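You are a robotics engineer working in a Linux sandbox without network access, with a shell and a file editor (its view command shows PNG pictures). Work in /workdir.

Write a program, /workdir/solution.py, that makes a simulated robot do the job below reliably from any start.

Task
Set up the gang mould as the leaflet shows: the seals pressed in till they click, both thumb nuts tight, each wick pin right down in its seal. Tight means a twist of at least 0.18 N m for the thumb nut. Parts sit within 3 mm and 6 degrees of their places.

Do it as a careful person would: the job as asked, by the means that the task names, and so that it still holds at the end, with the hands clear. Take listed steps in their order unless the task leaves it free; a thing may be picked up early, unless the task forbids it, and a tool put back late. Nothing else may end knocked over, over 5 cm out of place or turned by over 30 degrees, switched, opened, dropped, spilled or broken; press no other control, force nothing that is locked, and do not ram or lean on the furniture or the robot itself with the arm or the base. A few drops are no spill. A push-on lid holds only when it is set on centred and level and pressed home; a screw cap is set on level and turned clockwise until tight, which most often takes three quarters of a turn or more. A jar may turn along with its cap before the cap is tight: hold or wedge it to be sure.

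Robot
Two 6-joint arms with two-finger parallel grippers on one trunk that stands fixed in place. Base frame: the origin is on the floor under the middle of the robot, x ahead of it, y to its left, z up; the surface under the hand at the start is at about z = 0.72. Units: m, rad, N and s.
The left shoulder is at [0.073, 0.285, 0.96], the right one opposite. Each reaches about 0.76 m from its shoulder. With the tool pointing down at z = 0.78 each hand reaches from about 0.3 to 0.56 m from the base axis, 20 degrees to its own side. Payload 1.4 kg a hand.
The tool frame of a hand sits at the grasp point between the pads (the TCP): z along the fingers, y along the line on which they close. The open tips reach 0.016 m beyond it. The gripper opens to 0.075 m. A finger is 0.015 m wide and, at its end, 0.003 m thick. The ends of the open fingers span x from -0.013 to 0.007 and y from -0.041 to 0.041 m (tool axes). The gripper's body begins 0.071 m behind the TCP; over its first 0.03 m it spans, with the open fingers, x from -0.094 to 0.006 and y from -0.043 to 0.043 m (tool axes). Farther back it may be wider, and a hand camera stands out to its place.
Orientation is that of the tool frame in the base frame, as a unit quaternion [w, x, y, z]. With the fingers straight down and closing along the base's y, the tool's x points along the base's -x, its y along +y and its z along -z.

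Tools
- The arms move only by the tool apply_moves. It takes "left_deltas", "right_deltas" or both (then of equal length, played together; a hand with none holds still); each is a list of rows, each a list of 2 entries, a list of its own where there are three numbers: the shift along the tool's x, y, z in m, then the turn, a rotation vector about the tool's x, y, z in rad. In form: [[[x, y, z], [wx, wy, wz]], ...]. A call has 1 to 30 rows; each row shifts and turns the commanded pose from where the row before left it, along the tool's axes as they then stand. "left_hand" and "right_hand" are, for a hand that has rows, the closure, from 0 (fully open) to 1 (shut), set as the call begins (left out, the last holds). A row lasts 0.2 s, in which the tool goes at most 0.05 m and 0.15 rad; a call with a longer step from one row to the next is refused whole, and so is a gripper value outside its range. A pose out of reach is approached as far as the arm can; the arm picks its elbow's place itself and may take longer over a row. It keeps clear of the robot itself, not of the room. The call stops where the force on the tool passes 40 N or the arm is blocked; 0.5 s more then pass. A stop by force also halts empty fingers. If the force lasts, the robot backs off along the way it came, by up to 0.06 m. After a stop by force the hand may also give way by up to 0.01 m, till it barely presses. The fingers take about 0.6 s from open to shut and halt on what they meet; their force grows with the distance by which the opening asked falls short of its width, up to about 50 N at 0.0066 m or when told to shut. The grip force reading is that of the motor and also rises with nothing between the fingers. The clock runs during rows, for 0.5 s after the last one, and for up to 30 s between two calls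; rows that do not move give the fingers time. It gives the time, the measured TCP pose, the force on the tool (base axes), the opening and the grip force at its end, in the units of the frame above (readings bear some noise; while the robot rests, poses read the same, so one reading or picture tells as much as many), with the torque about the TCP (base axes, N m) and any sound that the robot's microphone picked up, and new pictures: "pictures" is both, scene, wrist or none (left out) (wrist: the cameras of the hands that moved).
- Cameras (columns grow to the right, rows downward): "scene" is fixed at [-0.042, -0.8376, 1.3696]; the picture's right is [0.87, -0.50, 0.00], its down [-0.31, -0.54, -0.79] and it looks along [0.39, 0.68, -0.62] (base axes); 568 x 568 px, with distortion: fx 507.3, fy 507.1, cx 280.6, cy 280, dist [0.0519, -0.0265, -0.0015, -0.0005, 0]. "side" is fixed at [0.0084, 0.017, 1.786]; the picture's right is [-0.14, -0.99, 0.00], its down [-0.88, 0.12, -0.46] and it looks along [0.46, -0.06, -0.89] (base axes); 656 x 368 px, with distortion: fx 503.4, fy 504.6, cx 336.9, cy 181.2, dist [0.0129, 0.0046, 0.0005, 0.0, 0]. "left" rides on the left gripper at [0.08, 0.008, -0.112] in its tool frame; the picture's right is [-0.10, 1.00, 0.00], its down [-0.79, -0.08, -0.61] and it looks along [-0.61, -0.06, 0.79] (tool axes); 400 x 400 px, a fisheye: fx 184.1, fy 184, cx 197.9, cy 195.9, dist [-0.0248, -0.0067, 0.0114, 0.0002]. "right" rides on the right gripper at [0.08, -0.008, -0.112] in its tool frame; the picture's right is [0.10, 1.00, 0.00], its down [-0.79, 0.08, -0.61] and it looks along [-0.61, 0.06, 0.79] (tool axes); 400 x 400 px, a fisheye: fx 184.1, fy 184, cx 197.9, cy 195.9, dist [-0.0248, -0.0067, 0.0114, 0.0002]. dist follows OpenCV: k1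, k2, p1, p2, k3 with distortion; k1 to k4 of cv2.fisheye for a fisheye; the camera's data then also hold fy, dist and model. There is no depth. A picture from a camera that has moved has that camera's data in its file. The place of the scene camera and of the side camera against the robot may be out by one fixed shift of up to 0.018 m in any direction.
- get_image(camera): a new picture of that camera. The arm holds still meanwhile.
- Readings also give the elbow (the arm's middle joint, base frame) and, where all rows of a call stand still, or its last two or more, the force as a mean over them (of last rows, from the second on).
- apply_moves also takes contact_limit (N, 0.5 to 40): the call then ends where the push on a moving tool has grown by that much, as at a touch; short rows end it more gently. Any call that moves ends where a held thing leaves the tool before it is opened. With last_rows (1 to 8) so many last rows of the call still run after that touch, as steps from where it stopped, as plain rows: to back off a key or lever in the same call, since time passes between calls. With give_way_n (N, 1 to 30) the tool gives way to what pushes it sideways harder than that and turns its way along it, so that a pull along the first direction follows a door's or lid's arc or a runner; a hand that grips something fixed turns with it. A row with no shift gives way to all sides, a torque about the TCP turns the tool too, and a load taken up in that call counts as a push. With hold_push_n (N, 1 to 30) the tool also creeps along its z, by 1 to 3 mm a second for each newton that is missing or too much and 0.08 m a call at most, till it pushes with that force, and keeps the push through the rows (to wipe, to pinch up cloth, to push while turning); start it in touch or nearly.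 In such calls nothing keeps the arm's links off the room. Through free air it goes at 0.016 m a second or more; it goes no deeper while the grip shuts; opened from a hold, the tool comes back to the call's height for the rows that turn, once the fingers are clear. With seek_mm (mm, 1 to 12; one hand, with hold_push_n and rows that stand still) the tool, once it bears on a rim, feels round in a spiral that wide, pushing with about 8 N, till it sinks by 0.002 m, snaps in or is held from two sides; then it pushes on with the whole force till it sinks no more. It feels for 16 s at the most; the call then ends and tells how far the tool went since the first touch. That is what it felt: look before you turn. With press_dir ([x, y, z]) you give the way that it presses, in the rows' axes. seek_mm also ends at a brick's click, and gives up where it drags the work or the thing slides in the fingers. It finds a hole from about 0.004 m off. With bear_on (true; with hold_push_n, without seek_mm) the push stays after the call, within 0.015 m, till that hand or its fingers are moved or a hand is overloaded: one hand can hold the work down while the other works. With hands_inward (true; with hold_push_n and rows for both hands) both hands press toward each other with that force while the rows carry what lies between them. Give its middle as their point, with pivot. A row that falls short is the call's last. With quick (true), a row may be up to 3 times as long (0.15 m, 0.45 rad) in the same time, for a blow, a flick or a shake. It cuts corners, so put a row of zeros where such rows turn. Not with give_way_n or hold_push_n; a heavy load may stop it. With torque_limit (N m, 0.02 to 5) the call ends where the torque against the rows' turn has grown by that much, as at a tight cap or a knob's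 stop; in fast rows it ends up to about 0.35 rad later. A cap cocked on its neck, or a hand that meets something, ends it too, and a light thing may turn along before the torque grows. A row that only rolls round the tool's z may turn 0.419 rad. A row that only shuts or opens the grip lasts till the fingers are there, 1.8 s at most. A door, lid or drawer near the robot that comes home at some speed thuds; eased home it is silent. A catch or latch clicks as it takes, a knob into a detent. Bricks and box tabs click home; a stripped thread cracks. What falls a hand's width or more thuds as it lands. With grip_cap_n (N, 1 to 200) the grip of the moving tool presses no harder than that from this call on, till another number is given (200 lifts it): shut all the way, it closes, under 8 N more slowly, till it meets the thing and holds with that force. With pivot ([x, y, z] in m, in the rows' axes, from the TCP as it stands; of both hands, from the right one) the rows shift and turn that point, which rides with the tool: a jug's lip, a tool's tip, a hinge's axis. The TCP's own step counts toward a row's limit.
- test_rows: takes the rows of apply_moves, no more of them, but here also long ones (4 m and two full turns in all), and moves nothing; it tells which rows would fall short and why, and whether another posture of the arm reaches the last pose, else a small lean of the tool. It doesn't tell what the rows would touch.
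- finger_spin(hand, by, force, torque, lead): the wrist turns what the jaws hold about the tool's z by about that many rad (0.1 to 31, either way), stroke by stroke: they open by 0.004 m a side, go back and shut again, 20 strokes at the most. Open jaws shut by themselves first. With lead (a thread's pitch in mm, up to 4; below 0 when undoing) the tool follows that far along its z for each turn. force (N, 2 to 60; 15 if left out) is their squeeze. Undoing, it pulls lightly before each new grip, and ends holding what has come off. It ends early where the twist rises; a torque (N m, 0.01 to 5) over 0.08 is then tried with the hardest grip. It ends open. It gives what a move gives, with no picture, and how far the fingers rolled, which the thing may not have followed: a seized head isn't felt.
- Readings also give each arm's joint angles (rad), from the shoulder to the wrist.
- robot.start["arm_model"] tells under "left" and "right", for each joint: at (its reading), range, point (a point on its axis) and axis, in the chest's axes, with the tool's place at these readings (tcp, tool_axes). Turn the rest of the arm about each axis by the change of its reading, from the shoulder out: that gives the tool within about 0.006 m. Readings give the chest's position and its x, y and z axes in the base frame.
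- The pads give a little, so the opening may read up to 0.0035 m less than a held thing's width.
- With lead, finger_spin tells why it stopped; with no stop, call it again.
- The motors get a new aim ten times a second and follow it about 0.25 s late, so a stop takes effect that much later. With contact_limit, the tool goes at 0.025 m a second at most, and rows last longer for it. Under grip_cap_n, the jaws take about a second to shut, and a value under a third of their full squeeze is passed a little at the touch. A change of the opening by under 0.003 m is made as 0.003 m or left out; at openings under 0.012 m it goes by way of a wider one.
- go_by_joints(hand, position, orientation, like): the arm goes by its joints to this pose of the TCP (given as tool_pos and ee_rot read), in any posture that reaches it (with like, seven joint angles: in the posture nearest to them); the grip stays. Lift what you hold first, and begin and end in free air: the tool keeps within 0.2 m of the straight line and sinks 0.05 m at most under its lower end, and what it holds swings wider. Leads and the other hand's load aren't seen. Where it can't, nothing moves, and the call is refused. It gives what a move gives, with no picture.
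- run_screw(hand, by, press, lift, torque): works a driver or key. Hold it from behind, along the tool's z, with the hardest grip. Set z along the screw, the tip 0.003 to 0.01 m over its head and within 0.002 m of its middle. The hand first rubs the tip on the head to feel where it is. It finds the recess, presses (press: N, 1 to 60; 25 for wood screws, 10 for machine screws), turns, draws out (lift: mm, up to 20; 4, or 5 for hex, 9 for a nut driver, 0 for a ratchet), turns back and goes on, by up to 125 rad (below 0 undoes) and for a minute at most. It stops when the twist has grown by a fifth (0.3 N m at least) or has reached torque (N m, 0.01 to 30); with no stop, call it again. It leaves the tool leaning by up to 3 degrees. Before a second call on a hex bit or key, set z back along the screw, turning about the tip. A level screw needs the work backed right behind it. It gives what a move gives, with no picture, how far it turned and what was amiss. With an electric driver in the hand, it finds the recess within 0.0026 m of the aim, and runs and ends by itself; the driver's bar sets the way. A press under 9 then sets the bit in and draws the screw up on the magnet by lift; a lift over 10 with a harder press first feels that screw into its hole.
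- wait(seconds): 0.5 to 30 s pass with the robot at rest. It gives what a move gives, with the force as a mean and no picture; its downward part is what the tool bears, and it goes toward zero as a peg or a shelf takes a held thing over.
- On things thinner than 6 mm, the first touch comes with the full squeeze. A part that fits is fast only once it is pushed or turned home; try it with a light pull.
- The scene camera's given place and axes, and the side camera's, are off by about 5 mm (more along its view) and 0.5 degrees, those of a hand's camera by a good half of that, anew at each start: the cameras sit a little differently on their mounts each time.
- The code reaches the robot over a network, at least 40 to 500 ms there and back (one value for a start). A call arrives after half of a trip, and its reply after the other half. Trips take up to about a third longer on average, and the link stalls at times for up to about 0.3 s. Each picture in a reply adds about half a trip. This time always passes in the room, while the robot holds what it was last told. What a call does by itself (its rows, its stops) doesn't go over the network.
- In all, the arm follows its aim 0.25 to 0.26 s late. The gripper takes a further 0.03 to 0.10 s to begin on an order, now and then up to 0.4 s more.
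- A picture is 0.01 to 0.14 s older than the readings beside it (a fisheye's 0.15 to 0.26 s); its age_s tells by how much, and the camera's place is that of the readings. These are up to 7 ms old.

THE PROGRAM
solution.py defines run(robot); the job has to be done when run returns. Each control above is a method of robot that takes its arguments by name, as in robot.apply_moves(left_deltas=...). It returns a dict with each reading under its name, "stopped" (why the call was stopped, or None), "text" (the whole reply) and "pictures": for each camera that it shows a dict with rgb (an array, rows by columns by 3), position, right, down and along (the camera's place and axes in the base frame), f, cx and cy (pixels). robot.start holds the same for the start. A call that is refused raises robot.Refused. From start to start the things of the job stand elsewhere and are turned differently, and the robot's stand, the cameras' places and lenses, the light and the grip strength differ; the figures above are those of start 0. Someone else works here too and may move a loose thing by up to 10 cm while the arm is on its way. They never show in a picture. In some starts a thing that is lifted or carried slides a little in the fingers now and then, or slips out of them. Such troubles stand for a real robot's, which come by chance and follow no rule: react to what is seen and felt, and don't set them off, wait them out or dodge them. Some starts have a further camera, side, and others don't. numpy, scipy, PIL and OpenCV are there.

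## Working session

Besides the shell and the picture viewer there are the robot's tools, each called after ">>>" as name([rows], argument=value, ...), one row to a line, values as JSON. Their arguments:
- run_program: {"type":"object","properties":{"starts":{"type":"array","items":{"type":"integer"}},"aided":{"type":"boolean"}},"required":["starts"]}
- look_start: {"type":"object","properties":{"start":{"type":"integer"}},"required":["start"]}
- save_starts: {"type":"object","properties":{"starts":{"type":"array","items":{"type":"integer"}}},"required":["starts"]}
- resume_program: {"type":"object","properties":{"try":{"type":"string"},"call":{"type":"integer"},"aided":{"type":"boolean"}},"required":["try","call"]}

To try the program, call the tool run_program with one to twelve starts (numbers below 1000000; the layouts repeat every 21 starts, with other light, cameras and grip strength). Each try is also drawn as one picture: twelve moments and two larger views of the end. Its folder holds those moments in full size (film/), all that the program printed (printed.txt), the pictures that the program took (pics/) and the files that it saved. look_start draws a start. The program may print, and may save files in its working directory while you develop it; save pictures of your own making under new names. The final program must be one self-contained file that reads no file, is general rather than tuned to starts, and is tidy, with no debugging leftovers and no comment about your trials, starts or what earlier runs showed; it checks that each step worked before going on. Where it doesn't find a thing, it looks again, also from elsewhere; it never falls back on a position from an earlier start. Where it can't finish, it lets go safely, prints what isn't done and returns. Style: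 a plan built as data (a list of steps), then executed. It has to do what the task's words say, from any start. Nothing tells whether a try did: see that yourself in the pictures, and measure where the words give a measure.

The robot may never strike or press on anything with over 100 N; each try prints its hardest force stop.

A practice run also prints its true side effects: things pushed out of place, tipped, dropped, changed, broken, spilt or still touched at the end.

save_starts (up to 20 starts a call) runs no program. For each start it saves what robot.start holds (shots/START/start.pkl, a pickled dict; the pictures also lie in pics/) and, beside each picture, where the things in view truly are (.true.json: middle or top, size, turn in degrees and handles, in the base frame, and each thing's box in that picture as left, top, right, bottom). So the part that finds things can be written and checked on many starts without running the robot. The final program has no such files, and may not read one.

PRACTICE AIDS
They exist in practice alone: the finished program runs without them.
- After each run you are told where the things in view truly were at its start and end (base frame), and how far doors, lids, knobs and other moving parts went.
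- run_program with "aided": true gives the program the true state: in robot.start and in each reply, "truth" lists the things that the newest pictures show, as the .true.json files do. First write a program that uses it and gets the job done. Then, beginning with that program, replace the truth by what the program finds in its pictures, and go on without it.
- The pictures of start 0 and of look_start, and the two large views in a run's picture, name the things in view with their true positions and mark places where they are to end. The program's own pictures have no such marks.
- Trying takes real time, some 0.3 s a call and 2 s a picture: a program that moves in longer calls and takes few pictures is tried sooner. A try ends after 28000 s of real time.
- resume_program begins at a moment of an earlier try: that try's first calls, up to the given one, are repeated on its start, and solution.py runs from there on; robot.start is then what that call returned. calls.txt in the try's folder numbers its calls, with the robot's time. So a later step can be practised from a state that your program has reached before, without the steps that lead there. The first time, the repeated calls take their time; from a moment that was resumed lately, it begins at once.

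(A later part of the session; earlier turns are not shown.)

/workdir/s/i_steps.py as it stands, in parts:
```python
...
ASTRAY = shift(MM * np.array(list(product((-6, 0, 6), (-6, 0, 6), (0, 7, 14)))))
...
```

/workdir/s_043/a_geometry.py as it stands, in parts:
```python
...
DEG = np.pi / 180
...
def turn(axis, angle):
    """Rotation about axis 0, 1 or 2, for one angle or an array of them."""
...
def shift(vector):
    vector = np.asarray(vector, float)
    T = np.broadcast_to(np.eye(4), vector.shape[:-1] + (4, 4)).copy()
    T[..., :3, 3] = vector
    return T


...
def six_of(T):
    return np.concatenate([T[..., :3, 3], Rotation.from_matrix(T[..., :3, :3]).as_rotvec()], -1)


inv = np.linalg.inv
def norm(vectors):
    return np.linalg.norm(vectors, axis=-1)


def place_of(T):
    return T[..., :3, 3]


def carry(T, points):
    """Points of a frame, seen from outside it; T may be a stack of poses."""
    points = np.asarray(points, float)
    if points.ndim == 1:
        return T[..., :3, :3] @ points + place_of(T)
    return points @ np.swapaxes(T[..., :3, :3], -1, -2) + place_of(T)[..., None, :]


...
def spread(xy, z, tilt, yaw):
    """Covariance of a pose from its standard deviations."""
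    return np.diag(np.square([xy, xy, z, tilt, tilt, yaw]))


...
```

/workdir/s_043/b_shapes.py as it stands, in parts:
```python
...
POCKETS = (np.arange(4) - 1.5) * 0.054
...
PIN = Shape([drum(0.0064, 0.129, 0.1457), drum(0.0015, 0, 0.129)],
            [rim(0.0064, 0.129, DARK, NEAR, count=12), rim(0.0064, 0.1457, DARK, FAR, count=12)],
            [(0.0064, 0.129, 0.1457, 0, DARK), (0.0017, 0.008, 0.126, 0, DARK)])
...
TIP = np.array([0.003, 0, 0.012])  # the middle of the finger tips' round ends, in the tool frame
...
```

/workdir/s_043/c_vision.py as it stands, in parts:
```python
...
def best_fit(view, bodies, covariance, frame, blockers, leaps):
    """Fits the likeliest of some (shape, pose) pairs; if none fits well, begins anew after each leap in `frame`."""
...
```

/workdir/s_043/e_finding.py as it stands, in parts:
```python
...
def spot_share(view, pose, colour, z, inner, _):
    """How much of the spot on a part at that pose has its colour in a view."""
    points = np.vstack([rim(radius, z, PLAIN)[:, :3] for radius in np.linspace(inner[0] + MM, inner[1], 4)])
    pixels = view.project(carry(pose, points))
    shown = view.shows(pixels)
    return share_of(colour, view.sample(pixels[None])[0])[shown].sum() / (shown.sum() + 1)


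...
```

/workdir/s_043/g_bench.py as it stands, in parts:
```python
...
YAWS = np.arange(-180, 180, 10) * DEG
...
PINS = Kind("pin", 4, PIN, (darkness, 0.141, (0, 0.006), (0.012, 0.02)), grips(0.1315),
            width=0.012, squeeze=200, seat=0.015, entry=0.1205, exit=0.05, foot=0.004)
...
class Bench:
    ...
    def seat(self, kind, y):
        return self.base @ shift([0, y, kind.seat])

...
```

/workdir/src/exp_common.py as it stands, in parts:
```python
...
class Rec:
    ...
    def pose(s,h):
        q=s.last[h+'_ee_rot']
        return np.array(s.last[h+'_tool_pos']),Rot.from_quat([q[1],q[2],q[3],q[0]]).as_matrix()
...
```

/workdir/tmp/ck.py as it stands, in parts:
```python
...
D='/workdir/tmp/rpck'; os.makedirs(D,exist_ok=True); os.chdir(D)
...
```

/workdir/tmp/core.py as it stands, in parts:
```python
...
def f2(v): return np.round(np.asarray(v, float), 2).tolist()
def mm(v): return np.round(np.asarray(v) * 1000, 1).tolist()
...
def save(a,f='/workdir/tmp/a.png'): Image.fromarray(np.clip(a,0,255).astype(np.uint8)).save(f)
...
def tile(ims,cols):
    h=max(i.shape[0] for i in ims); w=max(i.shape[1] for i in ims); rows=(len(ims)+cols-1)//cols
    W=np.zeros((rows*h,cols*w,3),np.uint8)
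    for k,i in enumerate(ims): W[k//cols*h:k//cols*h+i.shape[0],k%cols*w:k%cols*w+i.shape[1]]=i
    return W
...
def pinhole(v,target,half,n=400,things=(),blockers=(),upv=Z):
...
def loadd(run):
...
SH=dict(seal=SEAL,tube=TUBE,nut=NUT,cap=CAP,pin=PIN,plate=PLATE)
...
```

>>> run_program(starts=[216,210,212,214])

```text
start 216: the program ran to its end; ended at 1505 s after 764 calls; force stops 0; side effects: none; picture: runs/045_start216/film.png
truly, at the start (base frame, m): mould tube middle [0.525, 0.241, 0.772], turned 93.0 degrees; centring cap middle [0.329, -0.359, 0.729], turned -65.0 degrees; wick pin middle [0.559, -0.216, 0.797], turned -90.0 degrees; mould tube middle [0.524, 0.321, 0.772], turned -110.0 degrees; centring cap middle [0.318, -0.236, 0.729], turned 54.0 degrees; wick pin middle [0.559, -0.262, 0.797], turned -90.0 degrees; mould tube middle [0.259, 0.102, 0.772], turned -44.0 degrees; centring cap middle [0.734, -0.274, 0.729], turned 19.0 degrees; wick pin middle [0.56, -0.307, 0.797], turned -90.0 degrees; mould tube middle [0.298, 0.386, 0.772], turned -60.0 degrees; centring cap middle [0.272, -0.042, 0.729], turned 3.0 degrees; wick pin middle [0.561, -0.354, 0.797], turned -90.0 degrees; clamp plate middle [0.34, 0.015, 0.736], turned -90.0 degrees; tip seal middle [0.295, 0.245, 0.729], turned -111.0 degrees; tip seal middle [0.38, 0.368, 0.729], turned -90.0 degrees; tip seal middle [0.369, 0.241, 0.729], turned 173.0 degrees
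truly, at the end (base frame, m): mould tube middle [0.474, -0.012, 0.792], turned 45.0 degrees; centring cap middle [0.475, -0.012, 0.846], turned 40.0 degrees; wick pin middle [0.475, 0.096, 0.808], turned -24.0 degrees; mould tube middle [0.475, 0.041, 0.792], turned -169.0 degrees; centring cap middle [0.474, 0.042, 0.846], turned 40.0 degrees; wick pin middle [0.474, 0.042, 0.808], turned -83.0 degrees; mould tube middle [0.475, -0.067, 0.792], turned -41.0 degrees; centring cap middle [0.476, -0.066, 0.846], turned -100.0 degrees; wick pin middle [0.475, -0.013, 0.808], turned -64.0 degrees; mould tube middle [0.475, 0.096, 0.792], turned -128.0 degrees; centring cap middle [0.475, 0.096, 0.846], turned 42.0 degrees; wick pin middle [0.476, -0.066, 0.808], turned -98.0 degrees; clamp plate middle [0.475, 0.015, 0.82], turned -90.0 degrees; tip seal middle [0.475, 0.042, 0.741], turned -76.0 degrees; tip seal middle [0.475, 0.096, 0.741], turned 121.0 degrees; tip seal middle [0.475, -0.012, 0.741], turned 157.0 degrees
Could not yet press seal 3 in till it clicks: the seal is not where it was.
Could not yet set cap 4 on its tube: the cap is not where it was.
Could not yet push wick pin 1 down into its seal: the pin's point is beside the hole of its seal.
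Could not yet push wick pin 4 down into its seal: the pin's point is beside the hole of its seal.
The mould is set up.

start 210: the program ran to its end; ended at 847 s after 284 calls; force stops 0; side effects: none; picture: runs/045_start210/film.png
truly, at the start (base frame, m): mould tube middle [0.263, -0.019, 0.772], turned -95.0 degrees; centring cap middle [0.556, -0.224, 0.729], turned -9.0 degrees; wick pin middle [0.559, -0.316, 0.797], turned -90.0 degrees; mould tube middle [0.464, 0.217, 0.772], turned 19.0 degrees; centring cap middle [0.341, -0.332, 0.729], turned 80.0 degrees; wick pin middle [0.559, -0.362, 0.797], turned -90.0 degrees; mould tube middle [0.627, 0.21, 0.772], turned 52.0 degrees; centring cap middle [0.418, -0.318, 0.729], turned -104.0 degrees; wick pin middle [0.56, -0.407, 0.797], turned -90.0 degrees; mould tube middle [0.516, 0.334, 0.772], turned 174.0 degrees; centring cap middle [0.355, -0.55, 0.729], turned 24.0 degrees; wick pin middle [0.561, -0.454, 0.797], turned -90.0 degrees; clamp plate middle [0.34, -0.085, 0.736], turned -90.0 degrees; tip seal middle [0.292, 0.127, 0.729], turned -106.0 degrees; tip seal middle [0.298, 0.261, 0.729], turned -115.0 degrees; tip seal middle [0.376, 0.136, 0.729], turned -97.0 degrees
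truly, at the end (base frame, m): mould tube middle [0.263, -0.019, 0.772], turned -95.0 degrees; centring cap middle [0.284, -0.289, 0.729], turned 90.0 degrees; wick pin middle [0.559, -0.316, 0.797], turned -90.0 degrees; mould tube middle [0.475, -0.166, 0.792], turned -21.0 degrees; centring cap middle [0.341, -0.332, 0.729], turned 80.0 degrees; wick pin middle [0.559, -0.362, 0.797], turned -90.0 degrees; mould tube middle [0.475, -0.058, 0.792], turned 12.0 degrees; centring cap middle [0.418, -0.318, 0.729], turned -104.0 degrees; wick pin middle [0.56, -0.407, 0.797], turned -90.0 degrees; mould tube middle [0.476, -0.113, 0.792], turned 114.0 degrees; centring cap middle [0.355, -0.55, 0.729], turned 24.0 degrees; wick pin middle [0.561, -0.454, 0.797], turned -90.0 degrees; clamp plate middle [0.34, -0.085, 0.736], turned -90.0 degrees; tip seal middle [0.475, -0.166, 0.741], turned -85.0 degrees; tip seal middle [0.475, -0.058, 0.741], turned -94.0 degrees; tip seal middle [0.475, -0.112, 0.741], turned -126.0 degrees
Could not yet stand tube 4 on its seal: no hand can bring a tube to its place.
Could not yet stand tube 4 on its seal: no hand can bring a tube to its place.
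Could not yet stand tube 4 on its seal: no hand can bring a tube to its place.
Could not yet stand tube 4 on its seal: no hand can bring a tube to its place.
Could not yet stand tube 4 on its seal: no hand can bring a tube to its place.
Could not yet stand tube 4 on its seal: no hand can bring a tube to its place.
Could not yet stand tube 4 on its seal: no hand can bring a tube to its place.
Could not yet stand tube 4 on its seal: no hand can bring a tube to its place.
Could not yet stand tube 4 on its seal: no hand can bring a tube to its place.
Could not yet stand tube 4 on its seal: no hand can bring a tube to its place.
Stopping: could not stand tube 4 on its seal. Not done: stand tube 4 on its seal; lay the clamp plate over the tubes; screw thumb nut 1 tight; screw thumb nut 2 tight; set cap 1 on its tube; set cap 2 on its tube; set cap 3 on its tube; set cap 4 on its tube; push wick pin 1 down into its seal; push wick pin 2 down into its seal; push wick pin 3 down into its seal; push wick pin 4 down into its seal.

start 212: the program ran to its end; ended at 1792 s after 900 calls; force stops 0; side effects: none; picture: runs/045_start212/film.png
truly, at the start (base frame, m): mould tube middle [0.487, 0.451, 0.772], turned -102.0 degrees; centring cap middle [0.321, -0.049, 0.729], turned 83.0 degrees; wick pin middle [0.609, -0.216, 0.797], turned -90.0 degrees; mould tube middle [0.622, 0.249, 0.772], turned 61.0 degrees; centring cap middle [0.387, -0.374, 0.729], turned 105.0 degrees; wick pin middle [0.609, -0.262, 0.797], turned -90.0 degrees; mould tube middle [0.34, 0.42, 0.772], turned -29.0 degrees; centring cap middle [0.382, -0.197, 0.729], turned -160.0 degrees; wick pin middle [0.61, -0.307, 0.797], turned -90.0 degrees; mould tube middle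 [0.63, 0.389, 0.772], turned -48.0 degrees; centring cap middle [0.536, -0.41, 0.729], turned -87.0 degrees; wick pin middle [0.611, -0.354, 0.797], turned -90.0 degrees; clamp plate middle [0.39, 0.015, 0.736], turned -90.0 degrees; tip seal middle [0.32, 0.188, 0.729], turned -23.0 degrees; tip seal middle [0.328, 0.274, 0.729], turned -129.0 degrees; tip seal middle [0.524, 0.249, 0.729], turned -99.0 degrees
truly, at the end (base frame, m): mould tube middle [0.525, -0.066, 0.792], turned 177.0 degrees; centring cap middle [0.525, 0.097, 0.846], turned 100.0 degrees; wick pin middle [0.584, -0.071, 0.725], turned -176.0 degrees; mould tube middle [0.525, 0.042, 0.792], turned 19.0 degrees; centring cap middle [0.523, -0.012, 0.846], turned 179.0 degrees; wick pin middle [0.523, -0.012, 0.808], turned -63.0 degrees; mould tube middle [0.525, -0.012, 0.792], turned -121.0 degrees; centring cap middle [0.525, 0.043, 0.846], turned -155.0 degrees; wick pin middle [0.525, 0.043, 0.808], turned -53.0 degrees; mould tube middle [0.524, 0.096, 0.792], turned -110.0 degrees; centring cap middle [0.523, -0.088, 0.845], turned -41.0 degrees; wick pin middle [0.525, 0.097, 0.808], turned -53.0 degrees; clamp plate middle [0.525, 0.015, 0.82], turned -90.0 degrees; tip seal middle [0.525, -0.012, 0.741], turned -54.0 degrees; tip seal middle [0.525, 0.096, 0.741], turned 109.0 degrees; tip seal middle [0.525, 0.042, 0.741], turned -122.0 degrees
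Could not yet push wick pin 4 down into its seal: the pin does not sit right.
Could not yet push wick pin 4 down into its seal: the pin is not at its place.
Could not yet push wick pin 4 down into its seal: the pin is not where it seemed to be.
Could not yet push wick pin 4 down into its seal: the pin's point is not seen.
Could not yet push wick pin 4 down into its seal: there is no place to put the pin down.
Could not yet push wick pin 4 down into its seal: the pin is not where it seemed to be.
Could not yet push wick pin 4 down into its seal: no hand can bring a pin to its place.
Could not yet push wick pin 4 down into its seal: no hand can bring a pin to its place.
Could not yet push wick pin 4 down into its seal: no hand can bring a pin to its place.
Could not yet push wick pin 4 down into its seal: no hand can bring a pin to its place.
Stopping: could not push wick pin 4 down into its seal. Not done: push wick pin 4 down into its seal.

start 214: the program ran to its end; ended at 1621 s after 795 calls; force stops 0; side effects: none; picture: runs/045_start214/film.png
truly, at the start (base frame, m): mould tube middle [0.516, 0.188, 0.772], turned -53.0 degrees; centring cap middle [0.369, -0.335, 0.729], turned -173.0 degrees; wick pin middle [0.609, -0.266, 0.797], turned -90.0 degrees; mould tube middle [0.532, 0.356, 0.772], turned -93.0 degrees; centring cap middle [0.332, -0.263, 0.729], turned 112.0 degrees; wick pin middle [0.609, -0.312, 0.797], turned -90.0 degrees; mould tube middle [0.607, 0.281, 0.772], turned 161.0 degrees; centring cap middle [0.394, -0.408, 0.729], turned 91.0 degrees; wick pin middle [0.61, -0.357, 0.797], turned -90.0 degrees; mould tube middle [0.524, 0.269, 0.772], turned 43.0 degrees; centring cap middle [0.708, -0.3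, 0.729], turned -41.0 degrees; wick pin middle [0.611, -0.404, 0.797], turned -90.0 degrees; clamp plate middle [0.39, -0.035, 0.736], turned -90.0 degrees; tip seal middle [0.341, 0.218, 0.729], turned -58.0 degrees; tip seal middle [0.397, 0.346, 0.729], turned 10.0 degrees; tip seal middle [0.407, 0.174, 0.729], turned 91.0 degrees
truly, at the end (base frame, m): mould tube middle [0.524, -0.008, 0.792], turned -93.0 degrees; centring cap middle [0.523, -0.009, 0.846], turned -93.0 degrees; wick pin middle [0.523, 0.046, 0.808], turned -75.0 degrees; mould tube middle [0.524, -0.116, 0.792], turned -143.0 degrees; centring cap middle [0.525, -0.061, 0.846], turned 111.0 degrees; wick pin middle [0.523, -0.008, 0.808], turned -70.0 degrees; mould tube middle [0.524, 0.046, 0.792], turned 112.0 degrees; centring cap middle [0.523, 0.046, 0.846], turned -128.0 degrees; wick pin middle [0.525, -0.061, 0.808], turned -30.0 degrees; mould tube middle [0.524, -0.062, 0.792], turned -7.0 degrees; centring cap middle [0.524, -0.116, 0.846], turned 29.0 degrees; wick pin middle [0.525, -0.116, 0.808], turned -90.0 degrees; clamp plate middle [0.525, -0.035, 0.82], turned -90.0 degrees; tip seal middle [0.525, 0.046, 0.741], turned 173.0 degrees; tip seal middle [0.525, -0.008, 0.741], turned -29.0 degrees; tip seal middle [0.525, -0.116, 0.741], turned -17.0 degrees
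Could not yet push wick pin 1 down into its seal: the pin does not go down into its seal.
Could not yet push wick pin 1 down into its seal: the cap is askew on its tube.
Could not yet push wick pin 3 down into its seal: the pin's point is beside the hole of its seal.
Could not yet push wick pin 4 down into its seal: the pin's point is beside the hole of its seal.
The mould is set up.
```

```bash
cd /workdir; grep -E "^(move|out|TROUBLE|inspect|  found tube|==)" runs/045_start210/notes.txt | cut -c1-170 | head -50; cat runs/042_start210/printed.txt; for d in runs/0[23]*_start{0,21,42,63,84,105,126,147,168,189}; do [ -f $d/notes.txt ] && echo $d && grep -E "^(move tube|out)" $d/notes.txt | cut -c1-150; done
```

```text
  found tube [514.9, 338.6, 720.0] 1223 0.72 [0.0, 0.0]
  found tube [625.3, 214.5, 720.0] 1738 0.76 [0.0, -0.0]
  found tube [463.7, 221.5, 720.0] 1579 0.78 [0.0, -0.0]
  found tube [603.5, -467.8, 720.0] 532 0.32 [0.0, -0.0]
  found tube [603.3, -416.2, 720.0] 838 0.26 [0.0, 0.0]
  found tube [594.4, -363.1, 720.0] 1030 0.27 [0.0, -0.0]
== ck 36 t 58.7 survey
out cap [1.26, 1.46] [556.5, -218.9, 720.0] [280.0, -285.0, 720.0]
== ck 52 t 109.0 bring_out
move seal right [0.26, 5.0, 50.0, 50.06] [292.0, 132.2, 720.0] True
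== ck 96 t 184.4 press_seal
move seal right [0.47, 15.0, 50.0, 20.06] [376.0, 141.3, 720.0] True
== ck 120 t 226.7 press_seal
move seal left [0.64, 20.0, -60.0, -39.94] [297.4, 266.5, 720.0] True
== ck 144 t 270.4 press_seal
move seal left [0.71, 0.0, 10.0, -139.94] [441.0, 128.0, 720.0] True
== ck 169 t 318.5 press_seal
inspect 176 tube [611.5, -229.2] [608.0, -262.0] [[0.62, 86.82], [0.47, 2.83], [0.3, 86.77], [0.28, 177.92]] 0.62
move tube left [1.64, 40.0, -10.0, -49.94] [463.7, 221.5, 720.0] True
== ck 199 t 408.7 stand_tube
move tube left [1.15, 30.0, 10.0, -49.94] [514.9, 338.6, 720.0] True
== ck 223 t 480.9 stand_tube
move tube left [0.92, 30.0, -10.0, -49.94] [625.3, 214.5, 720.0] True
== ck 244 t 543.0 stand_tube
TROUBLE 244 stand tube 4 on its seal no hand can bring a tube to its place
TROUBLE 248 stand tube 4 on its seal no hand can bring a tube to its place
TROUBLE 252 stand tube 4 on its seal no hand can bring a tube to its place
TROUBLE 256 stand tube 4 on its seal no hand can bring a tube to its place
TROUBLE 260 stand tube 4 on its seal no hand can bring a tube to its place
TROUBLE 264 stand tube 4 on its seal no hand can bring a tube to its place
TROUBLE 268 stand tube 4 on its seal no hand can bring a tube to its place
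TROUBLE 272 stand tube 4 on its seal no hand can bring a tube to its place
TROUBLE 276 stand tube 4 on its seal no hand can bring a tube to its place
TROUBLE 280 stand tube 4 on its seal no hand can bring a tube to its place
Could not yet bring out the parts that stand behind the mould: the cap is not where it was.
The mould is set up.
runs/021_start63
out cap [1.26, 1.21] [555.6, -220.7, 720.0] [280.0, -285.0, 720.0]
move tube right [0.05, 0.0, 60.0, 10.02] [262.9, -15.9, 720.0] True
move tube left [1.12, 30.0, -10.0, -49.98] [463.6, 219.6, 720.0] True
move tube left [0.71, 25.0, 10.0, -49.98] [514.5, 336.8, 720.0] True
move tube left [0.91, 30.0, -10.0, -59.98] [625.0, 212.7, 720.0] True
runs/025_start63
runs/029_start147
out cap [1.25, 1.22] [556.6, -220.8, 720.0] [280.0, -285.0, 720.0]
move tube right [0.06, 0.0, 30.0, 0.11] [262.8, -15.5, 720.0] True
move tube left [1.13, 30.0, -10.0, -49.89] [463.2, 219.2, 720.0] True
move tube left [0.7, 25.0, 10.0, -49.89] [514.0, 335.6, 720.0] True
move tube left [0.88, 25.0, -10.0, -59.89] [624.8, 212.3, 720.0] True
runs/038_start189
out cap [1.26, 1.22] [556.4, -220.9, 720.0] [280.0, -285.0, 720.0]
move tube right [0.06, 0.0, 30.0, 0.03] [262.8, -15.8, 720.0] True
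move tube left [1.12, 30.0, -10.0, -49.97] [463.6, 219.5, 720.0] True
move tube left [0.7, 25.0, 10.0, -49.97] [514.8, 336.3, 720.0] True
move tube left [0.89, 25.0, -10.0, -59.97] [625.1, 212.7, 720.0] True
```

```bash
cd /workdir && for s in 212 214 216; do echo == $s; awk '/^move pin|^drag/{p=1} p' runs/045_start$s/notes.txt | grep -E "^(move|drag|TROUBLE|inspect|SAB|  seen|   at|  lying|==)" | cut -c1-150 | sed -e 's/  */ /g' | head -$([ $s = 212 ] && echo 75 || echo 0); done
```

```text
== 212
move pin right [2.46, 50.0, 0.0, 37.94] [596.9, -351.3, 724.0] True
 seen cap 55 [0.95, 0.81] [0.4, 0.7, -0.9, 4.4, 6.2, -0.0] thread
SABOTAGE 316.22
 at [4.4, 3.5, -5.9] [-17.0, -12.2] [2.2, 2.1, 2.3] 11.6 need -8.0
 at [-13.6, -7.0, -21.0] [38.3, 28.0] [-2.3, -1.3, -1.3] 11.6 need -8.0
 seen cap 54 [0.94, 0.8] [-0.7, 1.5, -0.3, 0.6, 2.8, -0.0] thread
 at [1.2, 0.3, -11.1] [-0.2, -0.0] [2.2, 1.6, 0.7] 11.6 need -8.0
 at [1.3, 1.4, 9.8] [-3.8, -4.0] [4.3, 3.7, 1.2] 11.6 need 17.0
 at [-5.1, -1.2, -4.0] [11.6, 8.9] [0.6, 0.2, 9.0] 11.6 need 1.0
 at [0.7, 3.8, -4.7] [-7.1, -8.3] [-5.1, -3.9, 9.7] 11.6 need 1.0
 at [0.7, 3.8, -4.7] [-7.1, -8.3] [-5.1, -3.9, 9.7] 11.6 need 4.0
 seen cap 46 [0.89, 0.99] [0.5, -0.0, 0.6, -20.1, 14.5, -0.0] insert
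 seen pin 26 [0.96, 0.97] [0.7, 1.2, -0.1, -2.3, -4.2, 0.0] put
== ck 577 t 1193.2 push_pin
move pin right [1.99, 45.0, 0.0, 37.94] [597.7, -304.6, 724.0] True
 seen cap 55 [0.91, 0.8] [-0.1, -0.6, 0.2, 6.8, -1.2, 0.0] thread
 at [-1.1, -0.8, -13.2] [5.5, 5.8] [1.3, 1.9, -0.3] 11.6 need -8.0
 at [-1.7, -2.2, 7.4] [4.4, 8.8] [0.4, 1.0, 0.7] 11.6 need 17.0
 at [-5.0, -3.9, -2.2] [11.4, 13.1] [4.2, 4.1, 8.6] 11.6 need 1.0
 at [-2.8, -1.8, -3.6] [3.3, 6.6] [-7.8, -5.0, 10.3] 11.6 need 1.0
 at [-2.8, -1.8, -3.6] [3.3, 6.6] [-7.8, -5.0, 10.3] 11.6 need 4.0
 seen cap 46 [0.7, 0.99] [1.6, 1.1, -0.1, 3.9, 11.3, -0.0] insert
 seen pin 26 [0.92, 0.96] [1.4, 1.1, -0.4, -7.9, 4.0, -0.0] put
== ck 607 t 1245.1 push_pin
move pin right [1.5, 35.0, 0.0, 27.94] [598.2, -259.9, 724.0] True
 seen cap 55 [0.93, 0.76] [-0.0, 0.3, -0.6, 2.0, 6.5, -0.0] thread
SABOTAGE 70.56
 at [2.5, 1.2, -6.2] [-9.8, -2.5] [9.2, 5.4, 4.3] 11.6 need -8.0
 at [-11.8, -5.7, -14.1] [32.2, 19.7] [-2.4, -1.0, -1.8] 11.6 need -8.0
 seen cap 55 [0.95, 0.77] [0.9, -0.9, -1.5, 4.7, -1.8, 0.0] thread
 at [0.1, 0.6, -12.0] [1.5, 2.3] [2.1, 1.6, 1.3] 11.6 need -8.0
 at [0.8, 1.4, 9.5] [-2.5, -0.3] [-4.9, -2.3, 0.3] 11.6 need 17.0
 at [-6.2, -2.0, -4.4] [14.2, 8.4] [4.0, 2.3, 7.4] 11.6 need 1.0
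 at [-5.2, -2.5, -5.4] [12.5, 7.4] [-3.6, -1.4, 10.9] 11.6 need 1.0
 at [-5.2, -2.5, -5.4] [12.5, 7.4] [-3.6, -1.4, 10.9] 11.6 need 4.0
 seen cap 50 [0.84, 0.97] [-0.7, 0.2, -0.4, 1.6, 6.7, 0.0] insert
 seen pin 26 [0.77, 0.95] [0.1, 0.9, -1.6, 1.4, -2.7, -0.0] put
== ck 648 t 1322.0 push_pin
move pin right [1.21, 30.0, 10.0, 27.94] [600.2, -214.4, 724.0] True
 seen cap 54 [0.91, 0.71] [0.2, 0.3, -0.8, -4.6, 2.7, -0.0] thread
SABOTAGE 41.36
 at [0.4, 0.4, -12.7] [2.5, -1.1] [2.8, 1.7, 1.0] 11.6 need -8.0
 at [3.3, 4.1, 10.1] [-9.0, -6.0] [2.7, 1.6, 3.7] 11.6 need 17.0
 at [0.8, 2.4, 5.8] [-4.6, -1.7] [3.8, 1.5, 10.7] 11.6 need 1.0
 at [0.7, 3.4, 3.9] [-9.3, -3.3] [-2.4, -0.4, 11.6] 11.6 need 1.0
 at [2.9, 3.9, 0.8] [-12.9, -4.6] [-2.1, 0.0, 16.0] 11.6 need 1.0
 at [2.9, 3.9, 0.8] [-12.9, -4.6] [-2.1, 0.0, 16.0] 11.6 need 4.0
 seen cap 54 [1.0, 0.92] [0.5, -1.6, -1.1, 11.8, 13.3, -0.0] insert
 seen pin 26 [0.58, 0.15] [4.7, -0.9, -2.4, -6.5, -2.6, 0.0] put
 seen pin 25 [0.56, 0.0] [6.2, 9.3, 14.8, 2.6, 1.9, 0.0] put
 seen pin 28 [0.54, 0.93] [6.0, 7.5, 1.7, -0.8, -7.2, -0.0] put
TROUBLE 681 push wick pin 4 down into its seal the pin does not sit right
 seen pin 26 [0.5, 0.0] [6.3, 0.1, 0.5, 2.9, 0.6, 0.0] put
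 seen pin 26 [0.5, 0.0] [5.2, -1.2, 0.1, 1.1, 1.8, -0.0] put
 seen pin 26 [0.27, 0.52] [-0.6, -0.4, -1.0, -2.2, 0.4, 0.0] put
TROUBLE 693 push wick pin 4 down into its seal the pin is not at its place
 lying pin [352.0, -546.0, 720.0] [0.54, 0.34, 97.97]
 lying pin [708.0, -558.0, 720.0] [0.46, 0.31, 84.89]
 lying pin [510.0, -112.0, 824.0] [0.42, 0.34, 75.05]
inspect 737 pin [351.5, -551.7] [380.0, -556.0] [[0.34, 90.66], [0.3, 88.64], [0.28, 101.85], [0.21, 75.5]] 0.34
TROUBLE 737 push wick pin 4 down into its seal the pin is not where it seemed to be
move pin right [3.37, 35.0, 80.0, 47.94] [531.2, -47.8, 724.0] True
TROUBLE 807 push wick pin 4 down into its seal the pin's point is not seen
TROUBLE 831 push wick pin 4 down into its seal there is no place to put the pin down
inspect 848 pin [546.0, -51.3] [536.0, -56.0] [[0.35, 100.85], [0.29, 74.95], [0.26, 87.92], [0.18, 74.88]] 0.35
TROUBLE 848 push wick pin 4 down into its seal the pin is not where it seemed to be
 lying pin [756.0, -554.0, 720.0] [0.53, 0.27, 97.91]
 lying pin [518.0, 152.0, 824.0] [0.41, 0.33, 88.27]
 lying pin [710.0, -558.0, 720.0] [0.37, 0.28, 86.91]
TROUBLE 885 push wick pin 4 down into its seal no hand can bring a pin to its place
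TROUBLE 889 push wick pin 4 down into its seal no hand can bring a pin to its place
TROUBLE 893 push wick pin 4 down into its seal no hand can bring a pin to its place
TROUBLE 896 push wick pin 4 down into its seal no hand can bring a pin to its place
== 214
== 216
```

```bash
cd /workdir && cat tmp/ck.py | head -30; cat > tmp/inhand.py <<'EOF'
exec(open('/workdir/tmp/core.py').read())
for run in sorted(glob.glob('runs/045_start*')):
    L=open(run+'/notes.txt').read().split('\n'); D=loadd(run)
    for i,l in enumerate(L):
        if l.startswith('   look'): n=int(l.split()[1]); ll=l
        if l.startswith('  seen cap') and l.endswith('insert'):
            v=D[n]; tip=carry(inv(v.base),carry(v.tool,TIP)); y=POCKETS[abs(POCKETS-tip[1]).argmin()]
            print(run[5:],n,mm(tip-[0,y,0.015+0.1315]),ll[8:60],l[10:70],'|',[x[2:60] for x in L[i+1:i+6] if x.startswith(('  seen','TROU'))][:1])
EOF
python tmp/inhand.py; for s in 214 216; do echo == $s; awk '/^move pin|^drag/{p=1} p' runs/045_start$s/notes.txt | grep -E "^(move|drag|TROUBLE|inspect|SAB|  seen|   at|  lying|==)" | grep -v "need 1.0" | cut -c1-130 | sed -e 's/  */ /g' | head -48; done
```

```text
import sys,glob,os,numpy as np
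D='/workdir/tmp/rpck'; os.makedirs(D,exist_ok=True); os.chdir(D)
exec(open('/workdir/solution.py').read())
np.set_printoptions(precision=3,suppress=True,linewidth=200)
def note(*a): pass
def loadck(run,call):
    f=glob.glob('/workdir/runs/%s/ck/%04d_*'%(run,call))[0]; return undump(f)[1]
045_start212 573 [0.8, 0.9, -0.2] 573 (315, 0.77, [1.8, -3.1, 0.5])  46 [0.89, 0.99] [0.5, -0.0, 0.6, -20.1, 14.5, -0.0] insert | ['seen pin 26 [0.96, 0.97] [0.7, 1.2, -0.1, -2.3, -4.2, 0.0]']
045_start212 603 [-0.5, -0.4, -1.9] 603 (434, 0.79, [1.8, -0.1, -0.4])  46 [0.7, 0.99] [1.6, 1.1, -0.1, 3.9, 11.3, -0.0] insert | ['seen pin 26 [0.92, 0.96] [1.4, 1.1, -0.4, -7.9, 4.0, -0.0]']
045_start212 644 [-3.5, -1.2, -3.1] 644 (500, 0.8, [2.2, -0.5, 1.6])  50 [0.84, 0.97] [-0.7, 0.2, -0.4, 1.6, 6.7, 0.0] insert | ['seen pin 26 [0.77, 0.95] [0.1, 0.9, -1.6, 1.4, -2.7, -0.0]']
045_start212 673 [4.1, 4.6, 6.2] 673 (450, 0.77, [1.2, 0.0, 1.2])  54 [1.0, 0.92] [0.5, -1.6, -1.1, 11.8, 13.3, -0.0] insert | ['seen pin 26 [0.58, 0.15] [4.7, -0.9, -2.4, -6.5, -2.6, 0.0']
045_start214 682 [2.4, 1.4, -1.5] 682 (390, 0.76, [-0.0, -0.3, 1.1])  55 [0.6, 0.99] [-0.1, -0.0, -0.7, -6.4, -0.2, 0.0] insert | ['seen pin 24 [0.92, 0.94] [7.2, 4.1, -3.1, 1.2, 3.0, -0.0] ']
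045_start214 710 [-0.2, -1.2, -2.8] 710 (469, 0.71, [0.8, -0.5, 1.0])  51 [0.71, 0.99] [-0.3, -0.4, -1.1, -4.4, -20.8, -0.0] inser | ['seen pin 26 [0.54, 0.91] [-0.5, 0.6, -1.6, 0.8, -1.5, -0.0']
045_start214 749 [0.6, 0.5, -0.3] 749 (297, 0.67, [0.6, 0.3, 0.8])  44 [0.66, 0.97] [0.4, 1.1, -0.4, -6.8, 15.1, 0.0] insert | ['seen pin 26 [0.58, 0.94] [0.1, 0.4, -0.5, 2.4, 1.6, 0.0] p']
045_start214 790 [-0.2, -0.2, -0.9] 790 (410, 0.64, [-0.2, 1.1, 0.3])  50 [0.84, 0.96] [1.1, -0.7, -1.2, -6.9, 19.2, 0.0] insert | ['seen pin 26 [0.69, 0.96] [0.2, -0.2, -1.6, -10.3, -2.0, 0.']
045_start216 654 [0.9, 1.3, 1.4] 654 (186, 0.75, [1.7, -1.0, -0.0])  43 [0.95, 0.98] [0.5, 1.3, 0.0, 10.8, -1.3, 0.0] insert | ['seen pin 26 [0.92, 0.95] [-0.1, 1.2, -0.4, -2.1, 1.2, 0.0]']
045_start216 683 [-1.3, 0.1, -2.5] 683 (553, 0.85, [2.0, -1.5, 1.0])  50 [0.94, 0.98] [0.0, -0.2, -0.9, 5.2, 0.4, -0.0] insert | ['seen pin 26 [0.85, 0.91] [-0.0, 0.7, -1.3, -9.0, -5.1, -0.']
045_start216 720 [0.8, 0.1, -0.5] 720 (465, 0.84, [1.8, -1.2, 1.1])  50 [0.9, 0.94] [0.1, -0.1, -0.7, -2.5, 6.6, 0.0] insert | ['seen pin 26 [0.88, 0.95] [0.3, -0.6, -1.2, -8.1, -5.9, -0.']
045_start216 759 [0.6, 0.7, 0.7] 759 (470, 0.9, [2.0, -1.4, 1.0])  49 [0.96, 0.87] [0.9, 0.2, -0.5, -5.0, 11.0, -0.0] insert | ['seen pin 24 [0.79, 0.97] [0.9, 0.4, -0.7, -6.4, -5.4, 0.0]']
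== 214
drag [2.24, 45.0, 0.0, 0.0] [595.8, -315.4, 724.0] [[102.1, 30.9, 0.0], [55.0, -140.0, 0.0], [-45.0, -150.0, 0.0]]
 at [6.6, -0.1, -4.0] [-22.6, 1.8] [3.4, 0.1, 0.9] 11.6 need -8.0
 at [-9.8, 1.4, -19.1] [40.7, -1.1] [9.0, -0.2, 1.2] 11.6 need -8.0
 at [6.2, -0.7, -2.9] [-25.8, -1.7] [2.3, -0.2, 1.8] 11.6 need -8.0
 at [-9.8, 0.5, -18.1] [36.8, -0.1] [0.9, -0.4, 0.7] 11.6 need -8.0
 at [1.2, 0.1, -9.8] [-4.6, -0.9] [0.0, -0.4, 0.7] 11.6 need -8.0
 at [-0.5, -0.4, -10.5] [1.5, -0.4] [-2.4, 0.9, 0.2] 11.6 need -8.0
 at [0.1, -0.7, 1.1] [1.6, -0.5] [-5.8, 1.5, 1.2] 11.6 need 10.0
move cap right [0.63, 20.0, -20.0, 50.02] [554.5, -488.4, 720.0] True
 at [-0.5, 0.8, -9.1] [1.2, 0.1] [3.5, 0.8, 4.3] 44.8 need -4.0
 at [0.7, -0.2, -1.3] [0.1, -1.3] [4.7, 1.6, 4.0] 44.8 need 3.0
 seen cap 56 [0.84, 0.94] [0.4, 0.2, -0.8, -5.4, 19.9, -0.0] put
== ck 585 t 1226.9 set_cap
move pin right [2.05, 45.0, 0.0, 40.02] [596.8, -270.6, 724.0] True
 seen cap 54 [0.91, 0.85] [-0.0, 0.4, -0.2, -1.4, 11.6, -0.0] thread
SABOTAGE 326.92
 at [-0.6, -0.2, -13.8] [3.9, 2.9] [-4.6, -3.5, -2.8] 11.6 need -8.0
 at [6.2, -0.1, 10.5] [-14.8, -8.5] [3.1, 1.6, 2.7] 11.6 need 17.0
 at [12.2, 14.6, -6.6] [-26.4, -35.8] [1.8, 1.5, 10.7] 11.7 need 4.0
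TROUBLE 607 push wick pin 1 down into its seal the pin does not go down into its seal
 seen cap 55 [0.84, 0.8] [-10.1, -5.1, 1.6, 190.3, -266.4, -4.0] thread
TROUBLE 617 push wick pin 1 down into its seal the cap is askew on its tube
 at [0.7, 0.8, -12.6] [1.4, 1.6] [4.7, 0.8, -0.1] 11.7 need -8.0
 at [0.8, -1.7, 2.9] [1.3, 1.5] [5.0, 0.4, -0.6] 11.7 need 10.0
 seen cap 55 [0.73, 0.99] [-10.7, -5.2, 1.2, 195.6, -278.0, -4.6] put
move cap left [0.8, 25.0, -100.0, -49.98] [504.7, 38.3, 838.5] True
 at [-1.4, 0.9, -9.5] [11.5, -5.9] [-1.9, 0.8, 1.6] 43.9 need -4.0
 at [-1.1, 0.4, -1.8] [11.1, 3.0] [4.0, -1.6, 2.1] 43.9 need 3.0
 seen cap 57 [0.72, 0.88] [-0.6, -0.4, -1.2, -1.9, 6.8, 0.0] put
move pin right [2.42, 45.0, 0.0, 20.02] [598.0, -270.4, 721.6] True
 seen cap 55 [0.85, 0.82] [-0.7, 0.6, -0.5, -0.5, 18.3, -0.0] thread
 at [2.0, 2.6, -4.9] [-12.9, -10.3] [1.9, 1.5, 1.5] 11.6 need -8.0
 at [-2.9, -1.9, -19.6] [16.1, 11.0] [-5.9, -4.9, -2.7] 11.6 need -8.0
 at [2.5, 2.6, 10.9] [-10.5, -8.7] [3.4, 2.6, 2.2] 11.6 need 17.0
 at [-1.7, 1.6, -5.3] [5.8, -5.7] [-0.1, 0.9, 11.6] 11.6 need 4.0
 seen cap 55 [0.6, 0.99] [-0.1, -0.0, -0.7, -6.4, -0.2, 0.0] insert
 seen pin 24 [0.92, 0.94] [7.2, 4.1, -3.1, 1.2, 3.0, -0.0] put
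== ck 686 t 1420.0 push_pin
move pin right [1.8, 40.0, 0.0, 20.02] [598.6, -316.4, 722.0] True
 seen cap 54 [0.89, 0.8] [0.2, -0.2, -0.1, -4.2, 14.9, 0.0] thread
 at [-0.2, -0.7, -13.1] [-1.7, 2.0] [-5.5, -3.5, -2.3] 11.6 need -8.0
 at [1.3, 2.2, 9.9] [-13.3, -7.8] [2.0, 0.9, 1.7] 11.6 need 17.0
 at [-4.1, -0.7, -4.9] [10.9, 0.6] [-2.7, -1.3, 11.7] 11.6 need 4.0
 seen cap 51 [0.71, 0.99] [-0.3, -0.4, -1.1, -4.4, -20.8, -0.0] insert
 seen pin 26 [0.54, 0.91] [-0.5, 0.6, -1.6, 0.8, -1.5, -0.0] put
== ck 714 t 1468.8 push_pin
move pin right [1.33, 35.0, -10.0, 20.02] [598.2, -360.7, 724.0] True
 seen cap 54 [0.91, 0.8] [1.2, -0.5, 0.0, 3.4, 8.8, -0.0] thread
== 216
drag [3.3, 55.0, -10.0, 30.0] [568.6, -355.6, 724.0] [[172.6, 1.6, 0.0], [55.0, -140.0, 0.0], [-45.0, -150.0, 0.0]]
 at [6.5, 0.8, -2.9] [-21.9, -0.7] [1.7, 0.3, 1.7] 11.7 need -8.0
 at [2.1, 0.9, -3.6] [-2.4, -0.8] [-6.5, 0.2, 2.2] 11.7 need -8.0
 at [0.0, -0.5, -9.5] [2.3, 1.3] [-0.2, -0.8, 1.4] 11.7 need -8.0
 at [10.3, -1.0, 1.9] [-35.6, 4.4] [-0.5, 0.7, 3.6] 11.7 need -8.0
 at [8.7, -0.8, 1.7] [-23.9, 3.1] [0.6, 0.9, 2.2] 11.7 need -8.0
 at [1.0, 0.1, -11.5] [-5.5, 1.7] [0.3, 0.7, 0.6] 11.7 need -8.0
 at [1.1, -0.6, 1.3] [-8.4, 1.8] [-2.7, 1.0, 2.7] 11.7 need 10.0
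move cap right [0.4, 10.0, -20.0, 61.97] [534.0, -439.2, 720.0] True
TROUBLE 558 set cap 4 on its tube the cap is not where it was
move cap right [0.8, 5.0, -70.0, -38.03] [544.8, -417.9, 720.0] True
 at [0.5, -0.8, -7.8] [11.9, 4.1] [-11.0, -6.0, -0.1] 44.5 need -4.0
 at [0.4, 0.0, 0.1] [10.0, 4.8] [1.0, 0.3, 2.9] 44.5 need 3.0
 seen cap 56 [0.82, 0.68] [0.5, -0.4, -0.1, -4.1, -1.5, 0.0] put
== ck 620 t 1245.6 set_cap
move pin right [2.03, 45.0, 0.0, 41.97] [562.1, -218.6, 724.0] True
 seen cap 54 [0.93, 0.78] [0.1, 0.2, -0.2, 3.3, 0.3, 0.0] thread
SABOTAGE 127.47
 at [-0.5, 1.2, -10.6] [-0.5, -3.6] [1.2, 1.9, 0.2] 11.4 need -8.0
 at [-1.9, 8.7, 13.8] [-4.8, -26.8] [-3.0, -0.3, 1.0] 11.4 need 17.0
TROUBLE 639 push wick pin 1 down into its seal the pin's point is beside the hole of its seal
 seen cap 53 [0.94, 0.76] [0.5, 1.1, -0.2, 19.2, 1.1, -0.0] thread
 at [0.2, -0.7, -12.5] [-2.1, 4.4] [2.8, 2.4, 0.7] 11.4 need -8.0
 at [0.8, 0.5, 12.2] [-14.2, -7.9] [-0.2, 0.7, 0.5] 11.4 need 17.0
 at [-3.8, -2.4, -3.2] [11.1, 15.2] [-4.4, -3.4, 10.8] 11.7 need 4.0
 seen cap 43 [0.95, 0.98] [0.5, 1.3, 0.0, 10.8, -1.3, 0.0] insert
 seen pin 26 [0.92, 0.95] [-0.1, 1.2, -0.4, -2.1, 1.2, 0.0] put
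== ck 658 t 1315.1 push_pin
move pin right [1.75, 40.0, 0.0, 11.97] [563.5, -264.6, 724.0] True
 seen cap 54 [0.94, 0.77] [0.4, -1.2, -0.5, 5.3, -7.9, 0.0] thread
 at [-1.1, 0.7, -11.8] [3.4, 0.8] [3.3, 2.2, 0.9] 11.7 need -8.0
 at [0.2, 1.8, 9.9] [-5.3, -9.8] [0.2, 0.4, 0.9] 11.7 need 17.0
 at [-8.2, -0.2, -5.0] [24.5, 7.5] [-2.9, -2.2, 12.5] 11.7 need 4.0
 seen cap 50 [0.94, 0.98] [0.0, -0.2, -0.9, 5.2, 0.4, -0.0] insert
 seen pin 26 [0.85, 0.91] [-0.0, 0.7, -1.3, -9.0, -5.1, -0.0] put
== ck 687 t 1364.6 push_pin
move pin right [1.17, 30.0, 0.0, 31.97] [565.9, -308.9, 724.0] True
 seen cap 54 [0.93, 0.72] [0.0, -0.1, -0.2, 1.1, -9.6, -0.0] thread
SABOTAGE 168.43
 at [0.6, 0.9, -7.1] [-12.0, -9.5] [2.0, 1.8, 3.0] 11.4 need -8.0
 at [-0.1, 0.1, -7.8] [9.7, 4.3] [-6.1, -3.4, -0.9] 11.4 need -8.0
 seen cap 55 [0.96, 0.75] [-0.7, -0.5, -1.0, 10.2, -4.5, 0.0] thread
 at [0.3, -0.1, -11.4] [-2.5, -1.5] [4.4, 3.2, 1.9] 11.4 need -8.0
 at [0.0, 1.2, 10.5] [-8.4, -9.9] [-0.7, 0.3, 1.5] 11.7 need 17.0
 at [-6.9, -1.7, -4.3] [24.4, 8.6] [-2.5, -1.6, 12.2] 11.7 need 4.0
 seen cap 50 [0.9, 0.94] [0.1, -0.1, -0.7, -2.5, 6.6, 0.0] insert
 seen pin 26 [0.88, 0.95] [0.3, -0.6, -1.2, -8.1, -5.9, -0.0] put
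== ck 724 t 1432.7 push_pin
```

```bash
cd /workdir && cat > tmp/lean.py <<'EOF'
exec(open('/workdir/tmp/core.py').read())
run='runs/045_start212'; L=open(run+'/notes.txt').read().split('\n'); D=loadd(run); ims=[]
def leans(tilts): return np.array([shift([0,0,h])@shift(-0.141*Z)@turn(2,a)@turn(1,t*DEG)@turn(2,-a)@shift(0.141*Z) for a in YAWS[::4] for t in tilts for h in (0,0.007)])
for i,l in enumerate(L):
    if l.startswith('   look'): n=int(l.split()[1])
    if l.startswith('  seen pin') and n>673:
        v=D[n]; seat=v.base@shift([0,POCKETS[0],PINS.seat]); frame=seat@shift(0.141*Z)
        others=[(SH[k],p) for k,p in v.parts if not(k=='pin' and norm(place_of(p-seat))<0.03)]
        for name,LP in (('old',ASTRAY),('new',np.vstack([ASTRAY,leans((4,6.5))]))):
            m=best_fit(v,[(PIN,seat)],spread(0.002,0.002,0.03,1e-5),frame,others,LP); pose=m.pose@shift(-0.141*Z)
            print(n,name,m.count,f2([m.support,spot_share(v,pose,*PINS.spot)]),mm(six_of(inv(frame)@m.pose)))
        ims.append(pinhole(v,place_of(frame)-0.015*Z,0.045,300,[(PIN,pose)],others))
save(tile(ims,6))
EOF
python tmp/lean.py
```

```text
677 old 26 [0.58, 0.15] [4.7, -0.9, -2.4, -6.5, -2.6, 0.0]
677 new 28 [0.79, 0.95] [9.7, 14.3, -1.0, -92.0, 60.1, -0.3]
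679 old 25 [0.56, 0.0] [6.2, 9.3, 14.8, 2.6, 1.9, 0.0]
679 new 21 [0.81, 0.8] [8.6, 15.4, -0.6, -108.2, 52.1, 0.5]
681 old 28 [0.54, 0.93] [6.0, 7.5, 1.7, -0.8, -7.2, -0.0]
681 new 28 [0.86, 0.95] [10.2, 14.4, -1.0, -101.3, 62.5, -0.2]
687 old 26 [0.5, 0.0] [6.3, 0.1, 0.5, 2.9, 0.6, 0.0]
687 new 24 [0.83, 0.95] [9.5, 15.7, -1.4, -92.3, 55.4, -0.1]
690 old 26 [0.5, 0.0] [5.2, -1.2, 0.1, 1.1, 1.8, -0.0]
690 new 28 [0.86, 0.96] [10.4, 15.5, -1.8, -107.5, 59.7, 0.1]
693 old 26 [0.27, 0.52] [-0.6, -0.4, -1.0, -2.2, 0.4, 0.0]
693 new 22 [0.73, 0.97] [8.2, 14.6, -1.0, -106.4, 52.5, 0.4]
```

View /workdir/tmp/a.png

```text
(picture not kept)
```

```bash
cd /workdir && head -48 runs/045_start210/notes.txt | cut -c1-140; ls runs/045_start210/pics | grep png | head -20 | tr '\n' ' '; python -c "
import cv2,glob,numpy as np
fs=[f for f in sorted(glob.glob('runs/045_start210/pics/*.png')) if not f.split('/')[-1].startswith('000')][:16]
ims=[cv2.resize(cv2.imread(f),(300,300)) for f in fs]
cv2.imwrite('tmp/b.png',np.vstack([np.hstack(ims[:4]),np.hstack(ims[4:8]),np.hstack(ims[8:12]),np.hstack(ims[12:16])]))"
```

```text
  found tube [514.9, 338.6, 720.0] 1223 0.72 [0.0, 0.0]
  found tube [625.3, 214.5, 720.0] 1738 0.76 [0.0, -0.0]
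  found tube [463.7, 221.5, 720.0] 1579 0.78 [0.0, -0.0]
  found tube [603.5, -467.8, 720.0] 532 0.32 [0.0, -0.0]
  found tube [603.3, -416.2, 720.0] 838 0.26 [0.0, 0.0]
  found tube [594.4, -363.1, 720.0] 1030 0.27 [0.0, -0.0]
  lying tube [604.0, -264.0, 720.0] [0.81, 0.73, 87.15]
  lying tube [346.0, -330.0, 720.0] [0.8, 0.75, 178.78]
  lying tube [410.0, -314.0, 720.0] [0.71, 0.68, 178.54]
  found seal [376.0, 141.3, 720.0] 839 0.71 [0.0, -0.0]
  found seal [441.0, 128.0, 720.0] 922 0.76 [0.0, -0.0]
  found seal [297.4, 266.5, 720.0] 528 0.7 [0.0, -0.0]
  found seal [292.0, 132.2, 720.0] 614 0.69 [0.0, -0.0]
  found cap [556.5, -218.9, 720.0] 728 0.71 [0.0, 0.0]
  found cap [355.4, -547.3, 720.0] 338 0.71 [0.0, -0.0]
  found cap [418.3, -313.6, 720.0] 625 0.66 [0.0, 0.0]
  found cap [341.0, -326.3, 720.0] 468 0.69 [0.0, 0.0]
  found nut [396.9, -390.8, 720.0] 675 0.76 [0.0, -0.0]
  found nut [500.0, -311.3, 720.0] 720 0.74 [0.0, 0.0]
  found nut [355.9, -547.8, 720.0] 195 0.54 [0.0, 0.0]
  found nut [557.6, -218.5, 720.0] 426 0.57 [0.0, 0.0]
== ck 36 t 58.7 survey
out cap [1.26, 1.46] [556.5, -218.9, 720.0] [280.0, -285.0, 720.0]
   look 38 (99, 0.96, [-0.7, -1.0, 0.9])
   locate cap 56 0.93 [-0.9, 0.1, 1.1]
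   look 40 (80, 0.98, [-0.1, 2.0, -0.6])
   locate cap 56 0.84 [0.6, -0.3, -0.9]
   settle 1 [-0.4, -0.5, -0.7]
   gripped 44.0 18.5
   look 45 (81, 0.95, [-0.6, -0.6, -1.0])
   hold 36 0.81 [-0.1, -0.0, -0.7, 0.2, 3.8, -0.0] 44.0 tip [-0.1, 0.0, 6.7]
   look 47 (59, 0.93, [0.8, 1.1, -0.4])
   hold 36 1.0 [0.3, -0.1, -0.4, 1.4, -3.1, -0.4] 44.0 tip [-0.0, 0.0, 6.0]
   press 1.6 0.0 3.6 11.7 [-0.21, -0.01, 1.0]
   let go 20.0 [8.3, 8.3, 8.3, 8.3, 8.3, 8.3]
== ck 52 t 109.0 bring_out
move seal right [0.26, 5.0, 50.0, 50.06] [292.0, 132.2, 720.0] True
   look 54 (152, 0.99, [1.1, -2.3, -0.7])
   locate seal 64 0.75 [-0.3, -0.0, 1.9]
   look 56 (119, 1.0, [-0.5, 0.2, -0.5])
   locate seal 62 0.76 [0.0, -0.1, -0.1]
   settle 4 [-2.0, 0.1, -0.9]
   gripped 29.4 6.2
   press 10 0.0 42.2 88.9 [-0.1, -0.25, 1.0]
   look 67 (128, 1.0, [-1.1, 0.3, -1.0])
   hold 37 0.97 [0.7, 0.0, -0.0, -0.1, -12.8, 0.1] 28.2 tip [-1.7, 0.0, 12.1]
   look 70 (258, 0.99, [-0.5, 1.7, -0.3])
   hold 38 0.79 [-0.7, -0.3, 0.8, 0.6, -2.3, 0.0] 28.2 tip [-0.9, -0.0, 12.1]
000_left.png 000_right.png 000_scene.png 000_side.png 004_left.png 007_left.png 009_left.png 012_left.png 014_left.png 017_left.png 019_left.png 022_left.png 026_right.png 028_right.png 031_right.png 033_right.png 036_right.png 038_right.png 041_right.png 043_right.png 
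```

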